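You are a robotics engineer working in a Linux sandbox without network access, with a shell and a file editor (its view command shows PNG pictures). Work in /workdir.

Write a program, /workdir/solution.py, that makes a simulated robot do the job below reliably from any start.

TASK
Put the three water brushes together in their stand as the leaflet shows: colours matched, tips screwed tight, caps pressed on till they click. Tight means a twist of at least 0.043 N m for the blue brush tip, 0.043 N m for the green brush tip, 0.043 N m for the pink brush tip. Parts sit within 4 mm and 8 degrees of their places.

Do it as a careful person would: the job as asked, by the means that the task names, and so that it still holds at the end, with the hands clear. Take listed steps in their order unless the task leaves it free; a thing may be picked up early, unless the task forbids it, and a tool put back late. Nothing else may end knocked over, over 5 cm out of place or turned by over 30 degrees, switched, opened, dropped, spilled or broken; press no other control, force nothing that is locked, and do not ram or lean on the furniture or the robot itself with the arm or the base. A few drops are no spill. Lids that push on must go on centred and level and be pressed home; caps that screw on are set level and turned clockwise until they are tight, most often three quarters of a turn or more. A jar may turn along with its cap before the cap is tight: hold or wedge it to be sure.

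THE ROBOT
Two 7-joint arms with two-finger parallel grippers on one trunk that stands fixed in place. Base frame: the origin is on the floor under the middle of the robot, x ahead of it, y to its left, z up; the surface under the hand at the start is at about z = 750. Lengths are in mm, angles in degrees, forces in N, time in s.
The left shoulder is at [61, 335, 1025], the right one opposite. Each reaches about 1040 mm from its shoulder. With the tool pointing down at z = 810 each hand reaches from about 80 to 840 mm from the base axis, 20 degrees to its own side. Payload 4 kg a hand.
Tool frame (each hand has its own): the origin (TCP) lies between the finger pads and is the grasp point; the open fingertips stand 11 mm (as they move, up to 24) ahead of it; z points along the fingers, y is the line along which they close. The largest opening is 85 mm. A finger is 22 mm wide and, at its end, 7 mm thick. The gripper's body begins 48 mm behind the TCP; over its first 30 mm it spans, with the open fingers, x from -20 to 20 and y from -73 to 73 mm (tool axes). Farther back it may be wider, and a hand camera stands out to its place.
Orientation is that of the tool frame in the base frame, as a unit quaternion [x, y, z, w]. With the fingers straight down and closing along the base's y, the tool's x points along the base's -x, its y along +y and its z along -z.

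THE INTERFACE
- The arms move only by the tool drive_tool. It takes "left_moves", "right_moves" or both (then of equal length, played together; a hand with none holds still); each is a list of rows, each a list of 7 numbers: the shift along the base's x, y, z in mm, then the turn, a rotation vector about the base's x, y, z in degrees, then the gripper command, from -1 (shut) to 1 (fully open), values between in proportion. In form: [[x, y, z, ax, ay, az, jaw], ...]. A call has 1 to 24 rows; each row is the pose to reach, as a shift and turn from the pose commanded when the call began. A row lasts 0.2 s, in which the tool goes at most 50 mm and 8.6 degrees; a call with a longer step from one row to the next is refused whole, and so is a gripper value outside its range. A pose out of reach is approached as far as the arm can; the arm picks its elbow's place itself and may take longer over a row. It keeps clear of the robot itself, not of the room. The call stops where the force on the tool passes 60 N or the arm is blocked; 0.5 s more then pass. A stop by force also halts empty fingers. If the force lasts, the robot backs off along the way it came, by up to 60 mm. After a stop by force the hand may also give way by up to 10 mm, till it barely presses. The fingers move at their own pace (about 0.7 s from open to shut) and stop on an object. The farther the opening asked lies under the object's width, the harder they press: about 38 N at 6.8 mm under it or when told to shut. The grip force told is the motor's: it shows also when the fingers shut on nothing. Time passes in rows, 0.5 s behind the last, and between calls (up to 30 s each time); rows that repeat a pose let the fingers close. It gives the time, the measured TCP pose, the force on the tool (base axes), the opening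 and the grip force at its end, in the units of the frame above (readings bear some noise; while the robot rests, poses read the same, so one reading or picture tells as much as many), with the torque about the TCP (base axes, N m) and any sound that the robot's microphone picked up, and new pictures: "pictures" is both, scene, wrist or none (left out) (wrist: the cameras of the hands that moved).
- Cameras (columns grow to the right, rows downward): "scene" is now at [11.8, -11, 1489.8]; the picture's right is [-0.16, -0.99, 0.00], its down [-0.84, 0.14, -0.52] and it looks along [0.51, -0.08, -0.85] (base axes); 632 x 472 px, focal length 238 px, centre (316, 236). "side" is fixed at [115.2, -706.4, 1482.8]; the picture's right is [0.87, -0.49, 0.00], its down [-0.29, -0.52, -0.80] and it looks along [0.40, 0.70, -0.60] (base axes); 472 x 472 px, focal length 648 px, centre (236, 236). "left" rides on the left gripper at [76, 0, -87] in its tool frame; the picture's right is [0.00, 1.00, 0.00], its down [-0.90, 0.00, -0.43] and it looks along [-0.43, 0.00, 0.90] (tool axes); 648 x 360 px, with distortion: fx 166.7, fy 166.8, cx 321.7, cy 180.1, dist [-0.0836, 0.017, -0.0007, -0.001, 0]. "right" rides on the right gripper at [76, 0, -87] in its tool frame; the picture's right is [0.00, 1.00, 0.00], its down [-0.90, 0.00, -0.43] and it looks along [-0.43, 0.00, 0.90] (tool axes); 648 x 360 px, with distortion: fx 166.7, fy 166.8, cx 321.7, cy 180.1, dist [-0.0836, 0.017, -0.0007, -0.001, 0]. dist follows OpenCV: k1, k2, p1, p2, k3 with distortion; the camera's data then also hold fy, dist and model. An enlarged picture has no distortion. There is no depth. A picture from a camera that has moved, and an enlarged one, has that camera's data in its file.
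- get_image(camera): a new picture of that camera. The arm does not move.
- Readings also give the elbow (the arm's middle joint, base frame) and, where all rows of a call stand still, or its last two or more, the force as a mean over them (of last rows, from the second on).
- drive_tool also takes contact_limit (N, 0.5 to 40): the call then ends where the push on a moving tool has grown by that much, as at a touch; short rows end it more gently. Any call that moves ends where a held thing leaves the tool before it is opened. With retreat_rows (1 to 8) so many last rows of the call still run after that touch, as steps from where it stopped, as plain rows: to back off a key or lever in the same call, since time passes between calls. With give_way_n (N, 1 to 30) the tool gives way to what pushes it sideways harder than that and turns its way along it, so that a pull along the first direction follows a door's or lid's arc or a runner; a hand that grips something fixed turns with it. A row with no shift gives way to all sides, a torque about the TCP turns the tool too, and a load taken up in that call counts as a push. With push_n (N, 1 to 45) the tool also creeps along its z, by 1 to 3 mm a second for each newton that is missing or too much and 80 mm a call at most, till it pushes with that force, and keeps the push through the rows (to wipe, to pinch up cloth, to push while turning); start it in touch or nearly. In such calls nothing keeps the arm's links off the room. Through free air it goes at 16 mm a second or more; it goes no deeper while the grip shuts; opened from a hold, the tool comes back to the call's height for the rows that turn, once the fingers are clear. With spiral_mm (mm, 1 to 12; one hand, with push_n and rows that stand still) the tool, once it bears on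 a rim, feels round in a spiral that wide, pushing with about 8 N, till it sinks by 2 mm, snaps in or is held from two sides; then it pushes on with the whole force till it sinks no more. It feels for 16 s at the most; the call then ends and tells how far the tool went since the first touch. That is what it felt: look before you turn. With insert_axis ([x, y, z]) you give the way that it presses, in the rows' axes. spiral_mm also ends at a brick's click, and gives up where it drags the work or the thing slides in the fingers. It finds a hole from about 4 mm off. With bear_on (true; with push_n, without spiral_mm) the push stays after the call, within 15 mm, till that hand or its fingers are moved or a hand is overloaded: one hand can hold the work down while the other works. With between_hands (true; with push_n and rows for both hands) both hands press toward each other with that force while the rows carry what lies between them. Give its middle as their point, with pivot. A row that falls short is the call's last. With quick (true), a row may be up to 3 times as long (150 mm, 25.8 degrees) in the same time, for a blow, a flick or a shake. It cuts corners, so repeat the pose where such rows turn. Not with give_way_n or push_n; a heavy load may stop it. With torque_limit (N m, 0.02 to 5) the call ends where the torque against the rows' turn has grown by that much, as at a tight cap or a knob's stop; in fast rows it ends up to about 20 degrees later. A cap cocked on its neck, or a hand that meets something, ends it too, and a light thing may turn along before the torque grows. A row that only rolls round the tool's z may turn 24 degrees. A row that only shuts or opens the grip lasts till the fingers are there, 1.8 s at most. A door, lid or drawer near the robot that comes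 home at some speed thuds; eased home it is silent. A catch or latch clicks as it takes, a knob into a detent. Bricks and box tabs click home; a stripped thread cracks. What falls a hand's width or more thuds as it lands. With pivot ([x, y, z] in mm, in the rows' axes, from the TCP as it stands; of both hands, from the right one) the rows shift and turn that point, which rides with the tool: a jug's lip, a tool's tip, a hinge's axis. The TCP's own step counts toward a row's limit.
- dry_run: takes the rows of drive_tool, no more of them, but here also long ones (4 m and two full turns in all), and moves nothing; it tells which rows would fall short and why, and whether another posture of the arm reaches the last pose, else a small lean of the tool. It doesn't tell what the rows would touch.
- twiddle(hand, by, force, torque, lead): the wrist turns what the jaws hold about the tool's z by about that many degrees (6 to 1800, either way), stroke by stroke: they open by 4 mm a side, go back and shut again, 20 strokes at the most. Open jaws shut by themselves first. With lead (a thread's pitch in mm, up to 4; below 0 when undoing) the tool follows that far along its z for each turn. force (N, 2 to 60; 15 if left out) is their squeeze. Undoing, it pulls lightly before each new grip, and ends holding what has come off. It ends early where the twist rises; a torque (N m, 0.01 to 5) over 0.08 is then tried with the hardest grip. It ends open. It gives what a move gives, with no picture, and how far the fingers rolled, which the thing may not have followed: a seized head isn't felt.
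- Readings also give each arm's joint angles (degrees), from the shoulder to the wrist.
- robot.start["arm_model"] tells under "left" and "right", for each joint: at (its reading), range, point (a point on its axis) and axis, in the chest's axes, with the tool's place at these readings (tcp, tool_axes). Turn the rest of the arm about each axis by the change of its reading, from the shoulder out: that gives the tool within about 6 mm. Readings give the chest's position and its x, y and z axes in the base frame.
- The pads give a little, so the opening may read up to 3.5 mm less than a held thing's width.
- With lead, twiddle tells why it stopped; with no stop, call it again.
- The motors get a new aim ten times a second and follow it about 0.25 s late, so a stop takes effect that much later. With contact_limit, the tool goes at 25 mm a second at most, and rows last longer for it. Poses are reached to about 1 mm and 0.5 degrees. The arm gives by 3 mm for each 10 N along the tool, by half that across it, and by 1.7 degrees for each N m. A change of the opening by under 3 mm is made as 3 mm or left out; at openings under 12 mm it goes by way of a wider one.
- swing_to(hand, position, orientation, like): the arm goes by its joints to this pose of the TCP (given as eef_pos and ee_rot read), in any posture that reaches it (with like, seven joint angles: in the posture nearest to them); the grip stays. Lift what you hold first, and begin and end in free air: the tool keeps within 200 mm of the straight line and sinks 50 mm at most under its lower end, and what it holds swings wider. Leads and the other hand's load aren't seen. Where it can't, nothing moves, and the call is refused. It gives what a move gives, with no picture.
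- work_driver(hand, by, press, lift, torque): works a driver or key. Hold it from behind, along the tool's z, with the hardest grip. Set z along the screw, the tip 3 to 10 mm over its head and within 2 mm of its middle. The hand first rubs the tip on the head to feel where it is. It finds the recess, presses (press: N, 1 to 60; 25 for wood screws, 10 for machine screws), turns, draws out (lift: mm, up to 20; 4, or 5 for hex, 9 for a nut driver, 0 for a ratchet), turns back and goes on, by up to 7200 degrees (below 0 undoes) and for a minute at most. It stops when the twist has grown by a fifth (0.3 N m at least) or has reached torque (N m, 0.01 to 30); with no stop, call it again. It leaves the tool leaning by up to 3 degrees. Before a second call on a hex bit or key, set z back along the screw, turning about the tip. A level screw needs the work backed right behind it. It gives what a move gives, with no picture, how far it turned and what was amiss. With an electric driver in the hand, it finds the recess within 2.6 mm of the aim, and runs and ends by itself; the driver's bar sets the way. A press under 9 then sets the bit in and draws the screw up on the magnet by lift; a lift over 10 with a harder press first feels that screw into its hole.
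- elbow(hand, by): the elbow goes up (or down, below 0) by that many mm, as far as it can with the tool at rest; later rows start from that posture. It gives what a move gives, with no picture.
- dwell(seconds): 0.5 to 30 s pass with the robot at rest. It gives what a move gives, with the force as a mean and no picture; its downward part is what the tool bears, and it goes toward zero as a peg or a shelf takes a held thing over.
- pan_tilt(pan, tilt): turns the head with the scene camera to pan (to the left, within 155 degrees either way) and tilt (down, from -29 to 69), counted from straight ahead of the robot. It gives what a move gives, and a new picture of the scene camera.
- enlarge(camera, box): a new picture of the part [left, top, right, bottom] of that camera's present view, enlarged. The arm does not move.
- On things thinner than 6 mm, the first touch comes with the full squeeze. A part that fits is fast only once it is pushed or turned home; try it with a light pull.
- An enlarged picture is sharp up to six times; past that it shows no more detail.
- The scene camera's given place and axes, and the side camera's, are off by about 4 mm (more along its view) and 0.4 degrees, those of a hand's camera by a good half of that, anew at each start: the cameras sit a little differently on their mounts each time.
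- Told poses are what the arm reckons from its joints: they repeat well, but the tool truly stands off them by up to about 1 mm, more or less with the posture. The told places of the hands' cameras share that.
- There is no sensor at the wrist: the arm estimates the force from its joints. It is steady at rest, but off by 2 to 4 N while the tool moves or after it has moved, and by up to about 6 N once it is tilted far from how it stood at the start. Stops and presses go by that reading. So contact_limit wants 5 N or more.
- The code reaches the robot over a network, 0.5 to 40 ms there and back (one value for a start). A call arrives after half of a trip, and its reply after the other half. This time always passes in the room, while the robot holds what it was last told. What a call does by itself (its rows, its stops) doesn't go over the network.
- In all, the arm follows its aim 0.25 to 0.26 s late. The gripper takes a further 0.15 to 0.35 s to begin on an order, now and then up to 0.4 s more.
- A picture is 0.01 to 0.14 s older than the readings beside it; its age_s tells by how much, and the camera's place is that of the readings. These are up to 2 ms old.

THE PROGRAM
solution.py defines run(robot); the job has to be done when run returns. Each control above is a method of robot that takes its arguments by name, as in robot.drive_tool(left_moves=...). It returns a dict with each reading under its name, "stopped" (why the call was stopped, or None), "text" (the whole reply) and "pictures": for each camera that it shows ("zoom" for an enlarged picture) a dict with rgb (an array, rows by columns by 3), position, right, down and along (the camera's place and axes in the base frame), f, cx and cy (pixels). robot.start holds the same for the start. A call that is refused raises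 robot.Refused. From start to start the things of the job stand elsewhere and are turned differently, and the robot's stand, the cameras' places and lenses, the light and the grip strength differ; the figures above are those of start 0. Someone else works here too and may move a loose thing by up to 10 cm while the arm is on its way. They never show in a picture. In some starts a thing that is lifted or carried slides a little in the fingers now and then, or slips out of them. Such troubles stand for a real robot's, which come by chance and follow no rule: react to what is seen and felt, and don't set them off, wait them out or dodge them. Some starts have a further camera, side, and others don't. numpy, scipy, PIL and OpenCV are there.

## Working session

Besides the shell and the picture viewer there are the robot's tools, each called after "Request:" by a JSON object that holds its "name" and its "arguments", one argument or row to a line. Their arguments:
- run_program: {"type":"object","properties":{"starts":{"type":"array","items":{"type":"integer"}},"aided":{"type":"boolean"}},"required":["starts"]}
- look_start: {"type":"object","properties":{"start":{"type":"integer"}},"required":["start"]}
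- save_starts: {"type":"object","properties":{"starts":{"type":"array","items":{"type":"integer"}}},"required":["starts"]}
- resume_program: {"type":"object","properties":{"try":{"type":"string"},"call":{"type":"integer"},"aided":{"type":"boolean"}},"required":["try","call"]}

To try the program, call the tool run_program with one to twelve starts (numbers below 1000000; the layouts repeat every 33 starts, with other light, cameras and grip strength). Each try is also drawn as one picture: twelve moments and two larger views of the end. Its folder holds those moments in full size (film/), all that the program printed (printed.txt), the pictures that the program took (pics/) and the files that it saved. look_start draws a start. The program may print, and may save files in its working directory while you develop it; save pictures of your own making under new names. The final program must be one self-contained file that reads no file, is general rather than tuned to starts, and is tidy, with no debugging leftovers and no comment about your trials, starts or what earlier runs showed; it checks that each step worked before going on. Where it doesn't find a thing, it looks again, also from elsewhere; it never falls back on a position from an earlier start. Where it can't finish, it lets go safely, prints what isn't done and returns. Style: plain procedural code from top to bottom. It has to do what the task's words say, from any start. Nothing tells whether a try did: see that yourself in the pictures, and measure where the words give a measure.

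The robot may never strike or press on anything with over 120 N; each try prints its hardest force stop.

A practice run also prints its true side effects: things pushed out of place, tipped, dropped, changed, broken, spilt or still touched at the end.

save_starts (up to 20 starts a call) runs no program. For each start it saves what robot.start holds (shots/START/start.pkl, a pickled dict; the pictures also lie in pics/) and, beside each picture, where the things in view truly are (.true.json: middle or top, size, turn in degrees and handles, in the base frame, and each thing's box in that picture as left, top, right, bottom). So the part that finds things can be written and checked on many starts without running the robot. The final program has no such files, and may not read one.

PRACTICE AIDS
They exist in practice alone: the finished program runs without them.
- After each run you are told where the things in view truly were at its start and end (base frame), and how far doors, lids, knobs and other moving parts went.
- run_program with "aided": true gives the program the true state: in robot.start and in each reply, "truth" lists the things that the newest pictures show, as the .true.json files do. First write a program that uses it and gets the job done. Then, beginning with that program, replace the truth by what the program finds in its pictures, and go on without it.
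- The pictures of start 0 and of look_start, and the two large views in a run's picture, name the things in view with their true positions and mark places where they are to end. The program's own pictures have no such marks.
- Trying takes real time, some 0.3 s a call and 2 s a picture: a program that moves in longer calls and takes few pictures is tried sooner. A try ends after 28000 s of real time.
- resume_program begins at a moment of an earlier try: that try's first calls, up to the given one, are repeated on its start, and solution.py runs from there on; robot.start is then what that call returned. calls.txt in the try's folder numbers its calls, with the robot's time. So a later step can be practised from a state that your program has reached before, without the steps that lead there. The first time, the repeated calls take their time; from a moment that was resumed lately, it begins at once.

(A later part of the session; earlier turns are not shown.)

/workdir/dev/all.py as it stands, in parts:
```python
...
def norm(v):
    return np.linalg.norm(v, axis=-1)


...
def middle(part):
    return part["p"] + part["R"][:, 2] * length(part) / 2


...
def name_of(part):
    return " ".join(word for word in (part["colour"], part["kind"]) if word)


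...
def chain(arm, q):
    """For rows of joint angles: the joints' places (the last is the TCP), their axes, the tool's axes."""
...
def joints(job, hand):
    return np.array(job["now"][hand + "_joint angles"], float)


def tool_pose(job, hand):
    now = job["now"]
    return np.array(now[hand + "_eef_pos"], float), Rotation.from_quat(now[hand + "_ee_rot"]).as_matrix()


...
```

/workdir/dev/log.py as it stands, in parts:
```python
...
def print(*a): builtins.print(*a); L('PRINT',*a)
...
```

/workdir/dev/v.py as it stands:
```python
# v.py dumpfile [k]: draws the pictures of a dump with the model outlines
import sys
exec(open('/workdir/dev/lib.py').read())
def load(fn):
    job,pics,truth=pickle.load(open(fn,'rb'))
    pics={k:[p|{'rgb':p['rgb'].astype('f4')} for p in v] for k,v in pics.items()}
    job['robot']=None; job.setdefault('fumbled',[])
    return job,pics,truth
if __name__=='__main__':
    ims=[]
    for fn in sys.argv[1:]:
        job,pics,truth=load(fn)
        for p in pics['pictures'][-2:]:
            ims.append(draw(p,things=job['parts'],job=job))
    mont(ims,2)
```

```bash
cd /workdir; cat dev/src/50_find.py; cut -c1-220 runs/026_start11/log.txt | grep -v "watch m" | head -90
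```

```text
# ---------------------------------------------------------------- finding things in pictures

LEAST_MATCH = {"barrel": 0.45, "tip": 0.4, "cap": 0.52}


def top_view(pictures, p, R, low, high, step, covers=()):
    """Pictures from one viewpoint, laid out on the level plane of frame (p, R); covers are (thing, piece) pairs."""
    x, y = np.meshgrid(np.arange(low[0], high[0], step), np.arange(low[1], high[1], step))
    points = p + np.stack([x, y, 0 * x], -1) @ R.T
    rgb, shown = np.zeros(points.shape, np.float32), np.zeros(x.shape, bool)
    for picture in pictures:
        pixels, depth = project(picture, points)
        colours, inside = colours_at(picture["rgb"], pixels), in_picture(picture, pixels) & (depth > 0)
        both = inside & shown
        if both.sum() > 50:
            colours *= np.median(rgb[both].sum(-1) / (colours[both].sum(-1) + 1))
        rgb[inside & ~shown] = colours[inside & ~shown]
        shown |= inside
    eye, grid = pictures[0]["p"], points[1::3, 1::3]
    covered = behind_balls(eye, grid.reshape(-1, 3), pictures[0]["balls"])
    for one, solid in covers:
        covered |= behind_piece(eye, grid.reshape(-1, 3), one, solid)
    covered = cv2.resize(covered.reshape(grid.shape[:2]).astype(np.float32), x.shape[::-1])
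    return {"points": points, "rgb": rgb, "shown": shown & (covered < 0.05), "step": step, "R": R, "eye": eye}


def matches(view, layers, score_of, angles, count=1, apart=15.0):
    """The best places of a template in a top view, as (score, point, direction).

    score_of gets a function that gives a layer's mean over a rectangle (x, y, length, width) of the template.
    """
    rows, columns = view["shown"].shape
    size, step = int(np.hypot(rows, columns)), view["step"]
    best, best_angle = np.full((rows, columns), -9.0), np.zeros((rows, columns))
    for angle in angles:
        axes = turn(UP, angle)[:2, :2]
        warp = np.c_[axes, np.array([columns, rows]) / 2 - axes @ [size / 2, size / 2]]
        turned = {name: cv2.warpAffine(layer.astype(np.float32), warp, (size, size), flags=cv2.INTER_LINEAR | cv2.WARP_INVERSE_MAP)
                  for name, layer in layers.items()}

        def mean(name, x, y, long, wide):
            blurred = cv2.blur(turned[name], (int(long / step) | 1, int(wide / step) | 1))
            return np.roll(blurred, (-round(y / step), -round(x / step)), (0, 1))

        score = cv2.warpAffine(score_of(mean), warp, (columns, rows))
        best_angle[score > best], best = angle, np.maximum(best, score)
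    found = []
    for _ in range(count):
        peak = np.unravel_index(best.argmax(), best.shape)
        found.append((best[peak], view["points"][peak], view["R"] @ heading(best_angle[peak])))
        best[norm(view["points"] - view["points"][peak]) < apart] = -9
    return found


def paint_layers(view, paints):
    return {paint: likeness(view["rgb"], paint) * view["shown"] for paint in paints}


def board_template(mean):
    """Wood up to the leaflet's foot, none round it, and paper behind it."""
    half = LEAFLET_FOOT / 2
    rim = mean("wood", -half - 14, 0, 20, 440) + sum(mean("wood", 0, y, 300, 24) for y in (-246, 246))
    return (mean("wood", 0, 0, LEAFLET_FOOT, BOARD_WIDTH) - 0.2 * rim - 0.3 * mean("wood", half + 50, 0, 90, 380)
            + 0.2 * mean("bright", half + 90, 0, 160, 380))


def stand_template(mean):
    dots = sum(mean(name, *(SOCKETS[name] + DOT_OFFSET)[:2], 9, 9) for name in COLOURS)
    return mean("brown", 0, 0, 66, 204) + dots / 3


def barrel_template(mean):
    return mean("paint", 0, 0, 80, 13) - 0.2 * mean("paint", 0, 0, 100, 40)


def tip_template(mean):
    return mean("paint", 0, 0, 23, 9) - 0.3 * np.maximum(mean("paint", -21, 0, 8, 9), mean("paint", 21, 0, 8, 9))


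def cap_template(mean):
    """A grey tube whose ends are lighter than what lies round them, on all sides but one."""
    steps = [mean("light", x, 0, 7, 11) - mean("light", *around)
             for x in (-27, 27) for around in ((x, -16, 9, 5), (x, 16, 9, 5), (1.5 * x, 0, 5, 13))]
    steps = np.sort(np.minimum(steps, 0.35), 0)
    tube = mean("light", 0, 0, 42, 9) - (mean("light", 0, -14, 46, 4) + mean("light", 0, 14, 46, 4)) / 2
    return 2 * steps[1] + 0.7 * steps.mean(0) + np.clip(tube, -0.2, 0.1) + 2 * (mean("grey", 0, 0, 62, 9) - 1)


def spot_board(job, picture):
    view = top_view([picture], (job["table_z"] + BOARD_THICKNESS) * UP, np.eye(3), (-50, -800), (1200, 800), 5.0)
    bright = view["rgb"].min(-1) > 1.1 * np.median(view["rgb"].min(-1)[view["shown"]])
    layers = paint_layers(view, ["wood"]) | {"bright": bright & view["shown"]}
    score, point, direction = matches(view, layers, board_template, np.arange(0, 360, 3))[0]
    return thing("board", point - direction * LEAFLET_FOOT / 2, frame(UP, direction)) if score > 0.35 else None


def fixture_leeway(job, one, pictures, shift, lift):
    """Leeway of the board, or of the stand with the parts that are in it."""
    carried = in_stand(job) if one["kind"] == "stand" else []
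    pivot = one["p"] + (one["kind"] == "board") * one["R"][:, 0] * LEAFLET_FOOT / 2
    return leeway([one] + carried, pictures, pivot, np.eye(3), [shift, shift, lift], [0, 0, 0.4 * shift])


def fit_fixtures(job, things, pictures, shift, lift, reach):
    fit(job, [fixture_leeway(job, one, pictures, shift, lift) for one in things], reach)
    return min(one["match"] for one in things)


def spot_stand(job, pictures):
    """The stand's pose from its dots, or None."""
    board = job["board"]
    view = top_view(pictures, board["p"] + 2 * STAND_HALF[2] * UP, board["R"], (-60, -380), (420, 380), 2.0,
                    [(board, shape("board", None)[1])])
    score, point, direction = matches(view, paint_layers(view, COLOURS + ("brown",)), stand_template, np.arange(0, 360, 3))[0]
    return (point, frame(UP, direction)) if score > 0.9 else None


def floor_height(job, points):
    """Height of the stand, the board or the table under points."""
    board, stand = job["board"], job["stand"]
    x, y, _ = np.moveaxis((points - board["p"]) @ board["R"], -1, 0)
    heights = np.where((x > 0) & (x < BOARD_DEPTH) & (np.abs(y) < BOARD_WIDTH / 2), board["p"][2], job["table_z"])
    if stand is None:
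        return heights
    x, y, z = np.moveaxis((points - stand["p"]) @ stand["R"], -1, 0)
    return np.where((np.abs(x) < STAND_HALF[0]) & (np.abs(y) < STAND_HALF[1]) & (z > 0), stand["p"][2], heights)


def lying(job, kind, colour, eye, point, direction):
    """The ways in which a part may lie where the ray from an eye through a point meets it.

    It may point either way; at an edge it may lie on the upper floor, on the lower one, or on both.
    """
    ray, reach, guesses = unit(point - eye), BODY_MIDDLES[kind], []
    floor = max(floor_height(job, point) - BOARD_THICKNESS / 2, job["table_z"] + BOARD_THICKNESS / 2)
    rough = point + ray * (floor + WIDTHS[kind] / 2 - point[2]) / ray[2]
    ends = rough + np.outer([-reach - 5, reach + 5], direction)
    floors = [set(floor_height(job, end + corners([-7, -7, 0], [7, 7, 0]))) for end in ends]
    for back, front in set(itertools.product(*floors)) | {(max(floors[0] | floors[1]),) * 2}:
        for way in (1, -1):
            slope = 0.2 if kind == "tip" and colour != "blue" and back == front else 0.0
            centre = point + ray * ((back + front + WIDTHS[kind]) / 2 + 1.5 * slope - point[2]) / ray[2]
            axis = unit(way * (direction + (front - back) / (2 * reach + 10) * UP) - slope * UP)
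            guesses.append(thing(kind, centre - reach * axis, frame(axis, UP), colour))
    return guesses


def lying_leeway(part, pictures, shift=5.0, lift=2.0):
    level = frame(UP, part["R"][:, 2] + 1e-6 * EX)
    turns = [0.5, 0.7, 6] if part["kind"] == "barrel" else [0, 6, 8]
    return leeway([part], pictures, middle(part), level, [shift, shift, lift], turns)


def best_guess(job, parts, pictures, reach, restarts=0):
    """Of guesses at one part, the one that fits the pictures best."""
    for part in parts:
        fit(job, [lying_leeway(part, pictures)], reach)
    best = max(parts, key=lambda part: part["match"])
    if restarts:
        fit(job, [lying_leeway(best, pictures)], reach, restarts)
    return best


def overlaps(job, part):
    """Whether a part would lie in a thing that is known."""
    line = part["p"] + np.linspace(4, length(part) - 4, 12)[:, None] * part["R"][:, 2]
    return clearance(line, 0, standing_solids(job)) < -1


def spot_parts(job, pictures, kind, colour, count, area):
    """Likely new parts of one sort within an area, in pictures from one viewpoint; the likeliest first.

    The area lies about the height of the board, or over that of the stand's top.
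    """
    board, stand = job["board"], job["stand"]
    level = stand["p"][2] + 6 if stand is not None and area[0, 2] > stand["p"][2] else board["p"][2] + 2
    area = ((area - board["p"]) @ board["R"])[:, :2]
    covers = [(one, solid) for one in known_things(job) for solid in shape(one["kind"], one["colour"])
              if one["kind"] != "board" or solid["paint"] is None]
    view = top_view(pictures, np.r_[board["p"][:2], level], board["R"], area.min(0) - 30, area.max(0) + 30, 1.5, covers)
    view["shown"] &= (view["points"] - board["p"]) @ board["R"][:, 0] > -TABLE_RIM
    if kind == "cap":
        red, blue = np.moveaxis(chroma(view["rgb"]), -1, 0)
        layers = {"light": np.log((view["rgb"][..., 2] + 10) / 300) * view["rgb"].any(-1),
                  "grey": np.clip(2 - np.hypot(red, blue) / 0.12, 0, 1) * view["shown"]}
    else:
        layers = {"paint": paint_layers(view, [colour])[colour]}
    template, least = {"barrel": (barrel_template, 0.45), "tip": (tip_template, 0.3), "cap": (cap_template, 0.1)}[kind]
    found = []
    for score, point, direction in matches(view, layers, template, np.arange(0, 180, 7.5), count, 15 if kind == "cap" else 50):
        if score > least:
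            part = best_guess(job, lying(job, kind, colour, view["eye"], point, direction), pictures, 4.0)
            part["score"] = score
            if part["match"] > LEAST_MATCH[kind]:
                found.append(part)
    return sorted(found, key=lambda part: -part["match"] - 0.5 * part["score"])
  12.0 c18    find stand True ('0.53', 'err[-1.7  1.4  0. ] tilt 0/0')
  18.8 c24    find stand True ('0.82', 'err[-0.5  1.   0.3] tilt 0/0')
  18.8 c24   survey missing [] board z 762.3 err[-0.5  1.   0.2] tilt 0/0
  42.8 c27   examine cap 0.68 err[-0.3  1.2  1.9] tilt 90/90
  42.8 c27   plan cap right t30 r0 f1 s32 b8.0 o13 130
  49.1 c32   examine cap 0.78 err[0.2 0.2 0.7] tilt 86/90
  49.1 c32   plan cap right t0 r-8 f1 s24 b3.0 o13 148
  55.2 c37   examine blue tip 0.85 err[-0.5  0.6  0.8] tilt 87/91
  55.2 c37   plan blue tip NONE
  55.2 c37   plan blue tip left t-15 r-5 f1 s12 b3.5 o4 152
  65.7 c43    second look blue tip 0.86 err[-0.4  0.4  0.9] tilt 89/91 [ 0.1 -0.2 -0.1]
  65.7 c43    revised t-15 r-5 f1 s12 b4.0 o4
  74.3 c49   taken blue tip w 12.9 f 15.8 [-15.   -0.   19.7] [9.7 0.  2.6]
  80.3 c53      drive_tool  stopped in row 12 (left hand): touch  [657.0, -135.1, 811.6] [2.6, 0.7, 2.1] 12.9
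  85.7 c55   laid aside
  88.1 c58   examine green barrel 0.68 err[ 1.2 -0.4 -4.7] tilt 91/90
  88.1 c58   plan green barrel NONE
  88.1 c58   plan green barrel left t-15 r0 f1 s40 b2.5 o13 133
  93.1 c62    second look green barrel 0.75 err[-0.2  0.3 -3. ] tilt 91/90 [-1.2  0.5 -0. ]
  93.1 c62    revised t-15 r0 f1 s60 b3.0 o13
  95.1 c64      drive_tool  stopped in row 7 (left hand): touch  [643.8, -13.7, 803.8] [0.0, 1.2, 4.3] 29.1
  97.3 c64   take SETBACK the left hand did not get where it should: stopped in row 7 (left hand): the force on the tool changed by as much as was asked; the commanded pose now lies on the row's line, as far along as the
  97.3 c64   PRINT The barrel of the green brush: the left hand did not get where it should: stopped in row 7 (left hand): the force on the tool changed by as much as was asked; the commanded pose now lies on the row's l
 103.6 c69   examine green barrel 0.82 err[-0.2  0.8  0.7] tilt 90/90
 103.6 c69   plan green barrel right t20 r0 f1 s60 b6.0 o13 148
 128.3 c76    second look green barrel 0.82 err[ 0.  -1.  -0.8] tilt 90/90 [ 0.1 -1.6 -1.2]
 128.3 c76    revised t20 r0 f1 s60 b4.5 o13
 132.1 c78   take SETBACK the right hand did not get where it should: out of reach
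 132.1 c78   PRINT The barrel of the green brush: the right hand did not get where it should: out of reach.
 138.1 c83   examine blue barrel 0.62 err[-12.8  16.6  -0.5] tilt 90/90
 138.1 c83   plan blue barrel right t30 r0 f1 s75 b5.0 o8 129
 142.8 c87    second look blue barrel 0.56 err[-8.9 11.3 -1.5] tilt 90/90 [-0.2  0.6 -0.2]
 142.8 c87    revised t30 r0 f1 s75 b4.0 o13
 152.6 c94   taken blue barrel w 16.0 f 18.9 [-58.   -0.   59.6] [ 8.7  0.  -5. ]
 176.3 c111  set on blue
 176.3 c113   check blue ['0.85'] err[ 0.8 -0.8 -1. ] tilt 0/0
 176.3 c113  DONE barrel blue
 181.5 c118  examine pink barrel 0.75 err[ 1.1 -1.2  0.1] tilt 92/90
 181.5 c118  plan pink barrel right t20 r0 f1 s60 b5.0 o13 96
 189.1 c124   second look pink barrel 0.79 err[ 0.3 -1.5 -0.7] tilt 91/90 [-0.5 -0.4 -0.6]
 189.1 c124   revised t30 r0 f1 s60 b5.0 o13
 197.7 c130  taken pink barrel w 16.0 f 19.1 [-46.5   0.   51.3] [ 8.7 -0.  -5. ]
 220.0 c147  set on pink
 220.0 c149   check pink ['0.86'] err[ 0.5 -0.9 -0.3] tilt 0/0
 220.0 c149  DONE barrel pink
 226.7 c154  examine green barrel 0.81 err[ 1.1 -1.   0.5] tilt 92/90
 226.7 c154  plan green barrel right t10 r0 f1 s75 b5.0 o13 147
 235.4 c160   second look green barrel 0.82 err[ 0.1 -1.1 -0.8] tilt 91/90 [-0.8 -0.3 -0.8]
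 235.4 c160   revised t10 r0 f1 s75 b4.5 o13
 244.0 c166  taken green barrel w 16.0 f 19.5 [-73.8   0.   34.6] [ 9.8 -0.  -1.7]
 268.2 c183  set on green
 268.2 c185   check green ['0.87'] err[ 1.  -0.6  0.2] tilt 0/0
 268.2 c185  DONE barrel green
 275.3 c190  examine blue tip 0.79 err[ 0.5 -0.4 -0.8] tilt 87/91
 275.3 c190  plan blue tip right t30 r0 f1 s12 b4.0 o13 105
 282.6 c196   second look blue tip 0.84 err[-0.4 -0.2 -1.2] tilt 91/91 [-0.8  0.2  0.3]
 282.6 c196   revised t30 r0 f1 s9 b4.0 o13
 291.3 c202  taken blue tip w 12.9 f 20.5 [-0.9  0.  26.7] [ 8.7 -0.  -5. ]
 304.5 c215     drive_tool  stopped in row 8 (right hand): touch  [649.2, 81.0, 877.3] [0.3, 2.7, -0.1] 12.9
 309.4 c219  set on blue
 325.7 c229   check blue ['0.78', '0.73'] err[ 0.1  1.1 -0.2] tilt 1/0
 331.1 c232  twiddle 940.0 6 None [661.7, 99.6, 888.6] 20.7
 403.2 c233  twiddle 144.0 3 the twist at the wrist rose to the torque asked for [660.6, 99.4, 887.9] 20.7
 428.8 c234  twiddle 3.0 2 the twist at the wrist rose to the torque asked for [660.6, 99.6, 887.9] 19.9
 441.9 c237   check blue ['0.80', '0.76'] err[-0.1  0.5  0.7] tilt 1/0
 441.9 c237  DONE tip blue
 446.7 c242  examine pink tip 0.78 err[-0.3  0.3  0.9] tilt 98/101
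 446.7 c242  plan pink tip right t30 r0 f1 s9 b5.0 o13 102
 463.6 c250   second look pink tip 0.82 err[-0.4  0.5  0.9] tilt 100/101 [-0.1  0.2  0. ]
 463.6 c250   revised t30 r0 f1 s7 b6.0 o13
 472.9 c256  taken pink tip w 12.9 f 20.6 [-0.5 -0.  24.6] [ 8.7 -0.  -5. ]
 485.8 c269     drive_tool  stopped in row 8 (right hand): touch  [743.8, -21.1, 876.2] [-1.1, -0.6, -0.3] 12.9
 491.1 c273  set on pink
 491.1 c273  do_step SETBACK no hand can get over the pink brush
 491.1 c273  PRINT The tip of the pink brush: no hand can get over the pink brush.
 497.8 c278  examine green tip 0.82 err[-1.  -0.8 -2.3] tilt 107/102
 497.8 c278  plan green tip NONE
 497.8 c278  plan green tip left t-15 r23 f1 s-4 b2.5 o8 161
 514.5 c285   second look green tip 0.83 err[-0.7 -0.3  1.1] tilt 101/102 [0.1 0.5 0. ]
 514.5 c285   revised t-15 r17 f1 s-4 b2.5 o13
 521.9 c290  take SETBACK the fingers missed the green tip
 521.9 c290  PRINT The tip of the green brush: the fingers missed the green tip.
 529.2 c296  examine green tip 0.77 err[-0.1  0.2  0.2] tilt 92/91
 529.2 c296  plan green tip NONE
 529.2 c296  plan green tip NONE
 529.2 c296  plan push green tip ('left', array([-32.3,  44.5,  -0. ]), array([  0.,   0., -10.]))
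 537.1 c300   second look green tip 0.83 err[-0.1 -0.1  1. ] tilt 90/91 [ 0.  -0.3 -0.2]
 549.6 c308  searched [356.7  58.2 757. ] 77.5 missing []
 552.8 c311  examine green tip 0.82 err[-0.5 -0.1  0.4] tilt 102/91
 552.8 c311  plan green tip left t30 r0 f1 s9 b3.0 o13 126
```

```bash
cd /workdir; ls runs/026_start11/*.pkl | head -20; python3 dev/v.py runs/026_start11/0058_examine.pkl runs/026_start11/0083_examine.pkl; grep -n "REFUSED\|out of reach" runs/02[2-6]*/log.txt | cut -c1-200 | head -20; sed -n 76,80p runs/026_start11/calls.txt | cut -c1-400
```

```text
runs/026_start11/0024_survey.pkl
runs/026_start11/0027_examine.pkl
runs/026_start11/0032_examine.pkl
runs/026_start11/0037_examine.pkl
runs/026_start11/0058_examine.pkl
runs/026_start11/0064_fail.pkl
runs/026_start11/0069_examine.pkl
runs/026_start11/0078_fail.pkl
runs/026_start11/0083_examine.pkl
runs/026_start11/0101_watch.pkl
runs/026_start11/0105_watch.pkl
runs/026_start11/0109_watch.pkl
runs/026_start11/0118_examine.pkl
runs/026_start11/0137_watch.pkl
runs/026_start11/0141_watch.pkl
runs/026_start11/0145_watch.pkl
runs/026_start11/0154_examine.pkl
runs/026_start11/0173_watch.pkl
runs/026_start11/0177_watch.pkl
runs/026_start11/0181_watch.pkl
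runs/022_start1/log.txt:23: 112.1 c87   REFUSED swing_to it found no way there; nothing moved [ 14.3  15.8 -29.4 128.9  41.1  23.5   3.2] [ -3.4  10.7 -15.9 139.1  83.3 -17.4 -15.8]
runs/023_start12/log.txt:34: 160.8 c113  REFUSED swing_to it found no way there; nothing moved [ -18.7   33.4  -68.9  131.6 -108.5  -17.8   33.8] [-43.   60.1 -58.1 129.  -74.4  23.4  83. ]
runs/023_start12/log.txt:35: 160.8 c113  REFUSED swing_to it found no way there; nothing moved [ -18.7   33.4  -68.9  131.6 -108.5  -17.8   33.8] [-40.6  57.4 -59.2 129.3 -77.9  19.3  78.2]
runs/023_start12/log.txt:36: 160.8 c113  REFUSED swing_to it found no way there; nothing moved [ -18.7   33.4  -68.9  131.6 -108.5  -17.8   33.8] [-38.2  54.8 -60.3 129.5 -81.3  15.2  73.4]
runs/023_start12/log.txt:37: 160.8 c113  REFUSED swing_to it found no way there; nothing moved [ -18.7   33.4  -68.9  131.6 -108.5  -17.8   33.8] [-35.8  52.1 -61.4 129.8 -84.8  11.1  68.6]
runs/023_start13/log.txt:13:  70.1 c50   REFUSED swing_to it found no way there; nothing moved [ -12.6   42.9  -67.4  124.3 -109.5  -25.7   33.7] [-35.9  75.  -58.8 121.3 -58.7  20.2  89.4]
runs/023_start13/log.txt:14:  70.1 c50   REFUSED swing_to it found no way there; nothing moved [ -12.6   42.9  -67.4  124.3 -109.5  -25.7   33.7] [-33.6  71.8 -59.6 121.6 -63.8  15.6  83.9]
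runs/023_start13/log.txt:15:  70.1 c50   REFUSED swing_to it found no way there; nothing moved [ -12.6   42.9  -67.4  124.3 -109.5  -25.7   33.7] [-31.2  68.6 -60.5 121.9 -68.8  11.   78.4]
runs/023_start13/log.txt:16:  70.1 c50   REFUSED swing_to it found no way there; nothing moved [ -12.6   42.9  -67.4  124.3 -109.5  -25.7   33.7] [-28.9  65.4 -61.4 122.2 -73.9   6.4  72.9]
runs/023_start14/log.txt:39: 179.3 c127  REFUSED swing_to it found no way there; nothing moved [ -1.5  30.4 -66.4 130.7  74.4  23.   83. ] [-17.3  31.2 -42.5 131.5  97.  -26.4  45.5]
runs/023_start14/log.txt:40: 179.3 c127  REFUSED swing_to it found no way there; nothing moved [ -1.5  30.4 -66.4 130.7  74.4  23.   83. ] [-15.8  31.2 -45.  131.4  94.8 -21.5  49.2]
runs/023_start14/log.txt:41: 179.3 c127  REFUSED swing_to it found no way there; nothing moved [ -1.5  30.4 -66.4 130.7  74.4  23.   83. ] [-14.3  31.1 -47.4 131.4  92.6 -16.5  52.8]
runs/023_start14/log.txt:42: 179.3 c127  REFUSED swing_to it found no way there; nothing moved [ -1.5  30.4 -66.4 130.7  74.4  23.   83. ] [-12.7  31.1 -49.9 131.3  90.4 -11.5  56.5]
runs/023_start2/log.txt:23: 123.3 c90   REFUSED swing_to it found no way there; nothing moved [ -9.8  35.3 -67.2 131.9  89.1  20.3 110.4] [-17.6  26.4 -42.3 130.2 107.4 -20.5  57.4]
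runs/023_start2/log.txt:24: 123.3 c90   REFUSED swing_to it found no way there; nothing moved [ -9.8  35.3 -67.2 131.9  89.1  20.3 110.4] [-16.8  27.3 -44.8 130.4 105.7 -16.4  62.7]
runs/023_start2/log.txt:25: 123.3 c90   REFUSED swing_to it found no way there; nothing moved [ -9.8  35.3 -67.2 131.9  89.1  20.3 110.4] [-16.1  28.2 -47.4 130.6 103.9 -12.2  67.9]
runs/023_start2/log.txt:26: 123.3 c90   REFUSED swing_to it found no way there; nothing moved [ -9.8  35.3 -67.2 131.9  89.1  20.3 110.4] [-15.3  29.2 -49.9 130.8 102.1  -8.1  73.1]
runs/023_start7/log.txt:33: 145.0 c110  REFUSED swing_to it found no way there; nothing moved [  -0.2   56.2  -70.5  114.9 -105.9  -31.6  -19.2] [-18.2  63.5 -53.1 118.4 -81.6  21.2  53.5]
runs/023_start7/log.txt:34: 145.0 c110  REFUSED swing_to it found no way there; nothing moved [  -0.2   56.2  -70.5  114.9 -105.9  -31.6  -19.2] [-16.4  62.7 -54.8 118.1 -84.   15.9  46.2]
runs/023_start7/log.txt:35: 145.0 c110  REFUSED swing_to it found no way there; nothing moved [  -0.2   56.2  -70.5  114.9 -105.9  -31.6  -19.2] [-14.6  62.  -56.5 117.7 -86.4  10.6  39. ]
76 128.4 s enlarge
77 130.1 s drive_tool
78 132.1 s drive_tool
79 133.6 s dwell
80 135.6 s drive_tool
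```

View /workdir/dev/o.png

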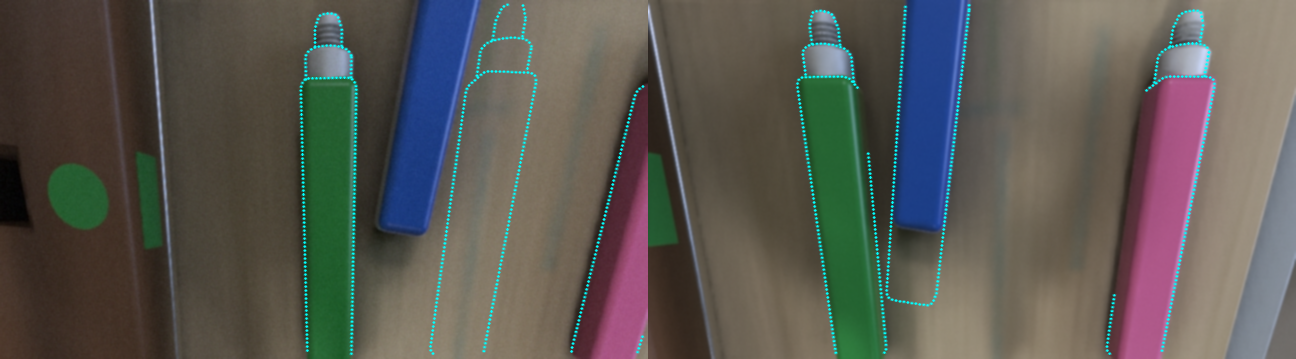

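```bash
cd /workdir; cat > dev/t30.py <<'EOF'
exec(open('/workdir/dev/v.py').read().split("if __name__")[0])
for fn in ['0058_examine','0083_examine','0118_examine']:
    job,pics,truth=load('runs/026_start11/'+fn+'.pkl')
    p=pics['pictures'][-1]
    print(p['f'],p['c'],p['p'],p['R'][:,2],[(name_of(x),norm(middle(x)-p['p']).round(),round(x['match'],2)) for x in job['parts'] if x['kind']=='barrel'])
job,pics,truth=load('runs/026_start11/0078_fail.pkl')
print(joints(job,'right'),tool_pose(job,'right')[0],job['aim']['right'][0],job['fumbled'][-1][0],job['arm']['right']['range'].T)
arm=job['arm']['right']; pl=chain(arm,joints(job,'right'))[0][0]; print(norm(pl[5]-pl[1]))
EOF
python3 dev/t30.py
```

```text
428.3 [322.7 415.3] [638.08  -6.39 922.35] [-0.3   0.31 -0.9 ] [('blue barrel', np.float64(161.0), np.float64(0.04)), ('pink barrel', np.float64(183.0), np.float64(0.85)), ('green barrel', np.float64(157.0), np.float64(0.68))]
424.5 [322.7 414.8] [609.07 -37.74 921.42] [-0.31  0.31 -0.9 ] [('pink barrel', np.float64(165.0), np.float64(0.77)), ('green barrel', np.float64(160.0), np.float64(0.75)), ('blue barrel', np.float64(154.0), np.float64(0.62))]
521.6 [323.4 258.7] [565.01 -76.54 920.38] [-0.09 -0.09 -0.99] [('green barrel', np.float64(182.0), np.float64(0.0)), ('blue barrel', np.float64(226.0), np.float64(0.85)), ('pink barrel', np.float64(150.0), np.float64(0.75))]
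[ 16.4  72.1 -14.7  30.6  -4.5  86.3 -66.3] [647.1 -16.8 803.7] [646.06 -17.88 799.27] [646.   -17.86 791.27] [[-175. -126. -175.    2. -175. -117. -175.]
 [ 175.  126.  175.  145.  175.  117.  175.]]
709.3391013641898
```

```bash
cd /workdir; cat > dev/t30.py <<'EOF'
exec(open('/workdir/dev/v.py').read().split("if __name__")[0])
job,pics,truth=load('runs/026_start11/0078_fail.pkl')
print(job['now']['text'][:1500])
print([ (t['name'],t['centre']) for t in truth if 'barrel' in t['name']])
EOF
python3 dev/t30.py; python3 dev/v.py runs/026_start11/0078_fail.pkl
```

```text
time_s: 132.1
left_eef_pos: [230.1, 560.5, 1079.9]
left_ee_rot: [0.708, -0.706, 0.0, 0.0]
left_force: [3.1, 2.5, 2.4]
left_torque: [-0.32, 0.52, -0.1]
left_width: 29.1
left_grip_force: 0.0
left_joint angles: [25.0, -13.8, 64.6, 104.8, 12.6, 81.5, 126.9]
left_elbow: [-21.9, 378.1, 1435.1]
right_eef_pos: [647.1, -16.8, 803.7]
right_ee_rot: [0.91, -0.376, -0.164, -0.065]
right_force: [0.2, -2.0, 6.4]
right_torque: [0.49, 0.14, -0.21]
right_width: 29.1
right_grip_force: 0.1
right_joint angles: [16.4, 72.1, -14.7, 30.6, -4.5, 86.3, -66.3]
right_elbow: [444.8, -222.9, 1155.8]
right joints allow a turn about the tool's z of: [110.0, -250.0]
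chest position: [-0.1, 0.2, 1024.9]
chest axes: [[1.0, 0.0, 0.0001], [0.0, 1.0, 0.0], [-0.0001, 0.0, 1.0]]
head pan, tilt: [4.2, 47.4]
[('blue brush barrel', [647.0, -59.0, 771.0]), ('green brush barrel', [636.0, -7.0, 770.0]), ('pink brush barrel', [565.0, -77.0, 770.0])]
```

```bash
cd /workdir; cat dev/exp11.py | head -40; cat dev/sub.py dev/build.sh; ls runs/026_start11/*.pkl | sed -n 20,45p | xargs -n1 basename | tr '\n' ' '
```

```text
def _run(robot):
    job=begin(robot); first_survey(job)
    part=loose_part(job,'tip','blue')
    picture=examine(job,part)
    plan=plan_push(job,part); b=job['board']['R']
    print(plan['hand'],'z',10*plan['R'][:,2]@b,'x',10*plan['R'][:,0]@b,'shift',plan['shift']@b)
    before=middle(part)
    _note=note
    def n2(job,r):
        h=plan['hand']; L('   ',r[h+'_eef_pos'],r[h+'_force'],r['stopped'] and r['stopped'][:30]); return _note(job,r)
    globals()['note']=n2
    push_along(job,part,plan,picture)
    globals()['note']=_note
    print('expected',(middle(part)-before)@b)
    try: examine(job,part)
    except Setback as e:
        print(e); survey(job,'tip','blue'); part=loose_part(job,'tip','blue')
    print('moved',(middle(part)-before)@b, 'axis',10*part['R'][:,2]@b)
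    park(job,'left'); park(job,'right')
def sub(fn,a,b,n=1):
    fn=fn if '/' in fn else '/workdir/dev/src/'+[f for f in __import__('os').listdir('/workdir/dev/src') if f.startswith(fn)][0]
    s=open(fn).read(); assert s.count(a)>=1,(fn,a); open(fn,'w').write(s.replace(a,b) if n==0 else s.replace(a,b,n))
#!/bin/bash
# build.sh [extra files]: concatenates dev/src/*.py (+ extra) into solution.py
cd /workdir; cat dev/src/*.py "$@" > solution.py; python3 -m py_compile solution.py
0181_watch.pkl 0190_examine.pkl 0209_watch.pkl 0213_watch.pkl 0217_watch.pkl 0242_examine.pkl 0263_watch.pkl 0267_watch.pkl 0271_watch.pkl 0273_fail.pkl 0278_examine.pkl 0290_fail.pkl 0296_examine.pkl 0311_examine.pkl 0327_watch.pkl 0331_watch.pkl 0335_watch.pkl 0337_fail.pkl 0339_fail.pkl 0340_fail.pkl 0341_fail.pkl 0342_fail.pkl 0343_fail.pkl 0344_fail.pkl 0345_fail.pkl 0346_fail.pkl 
```

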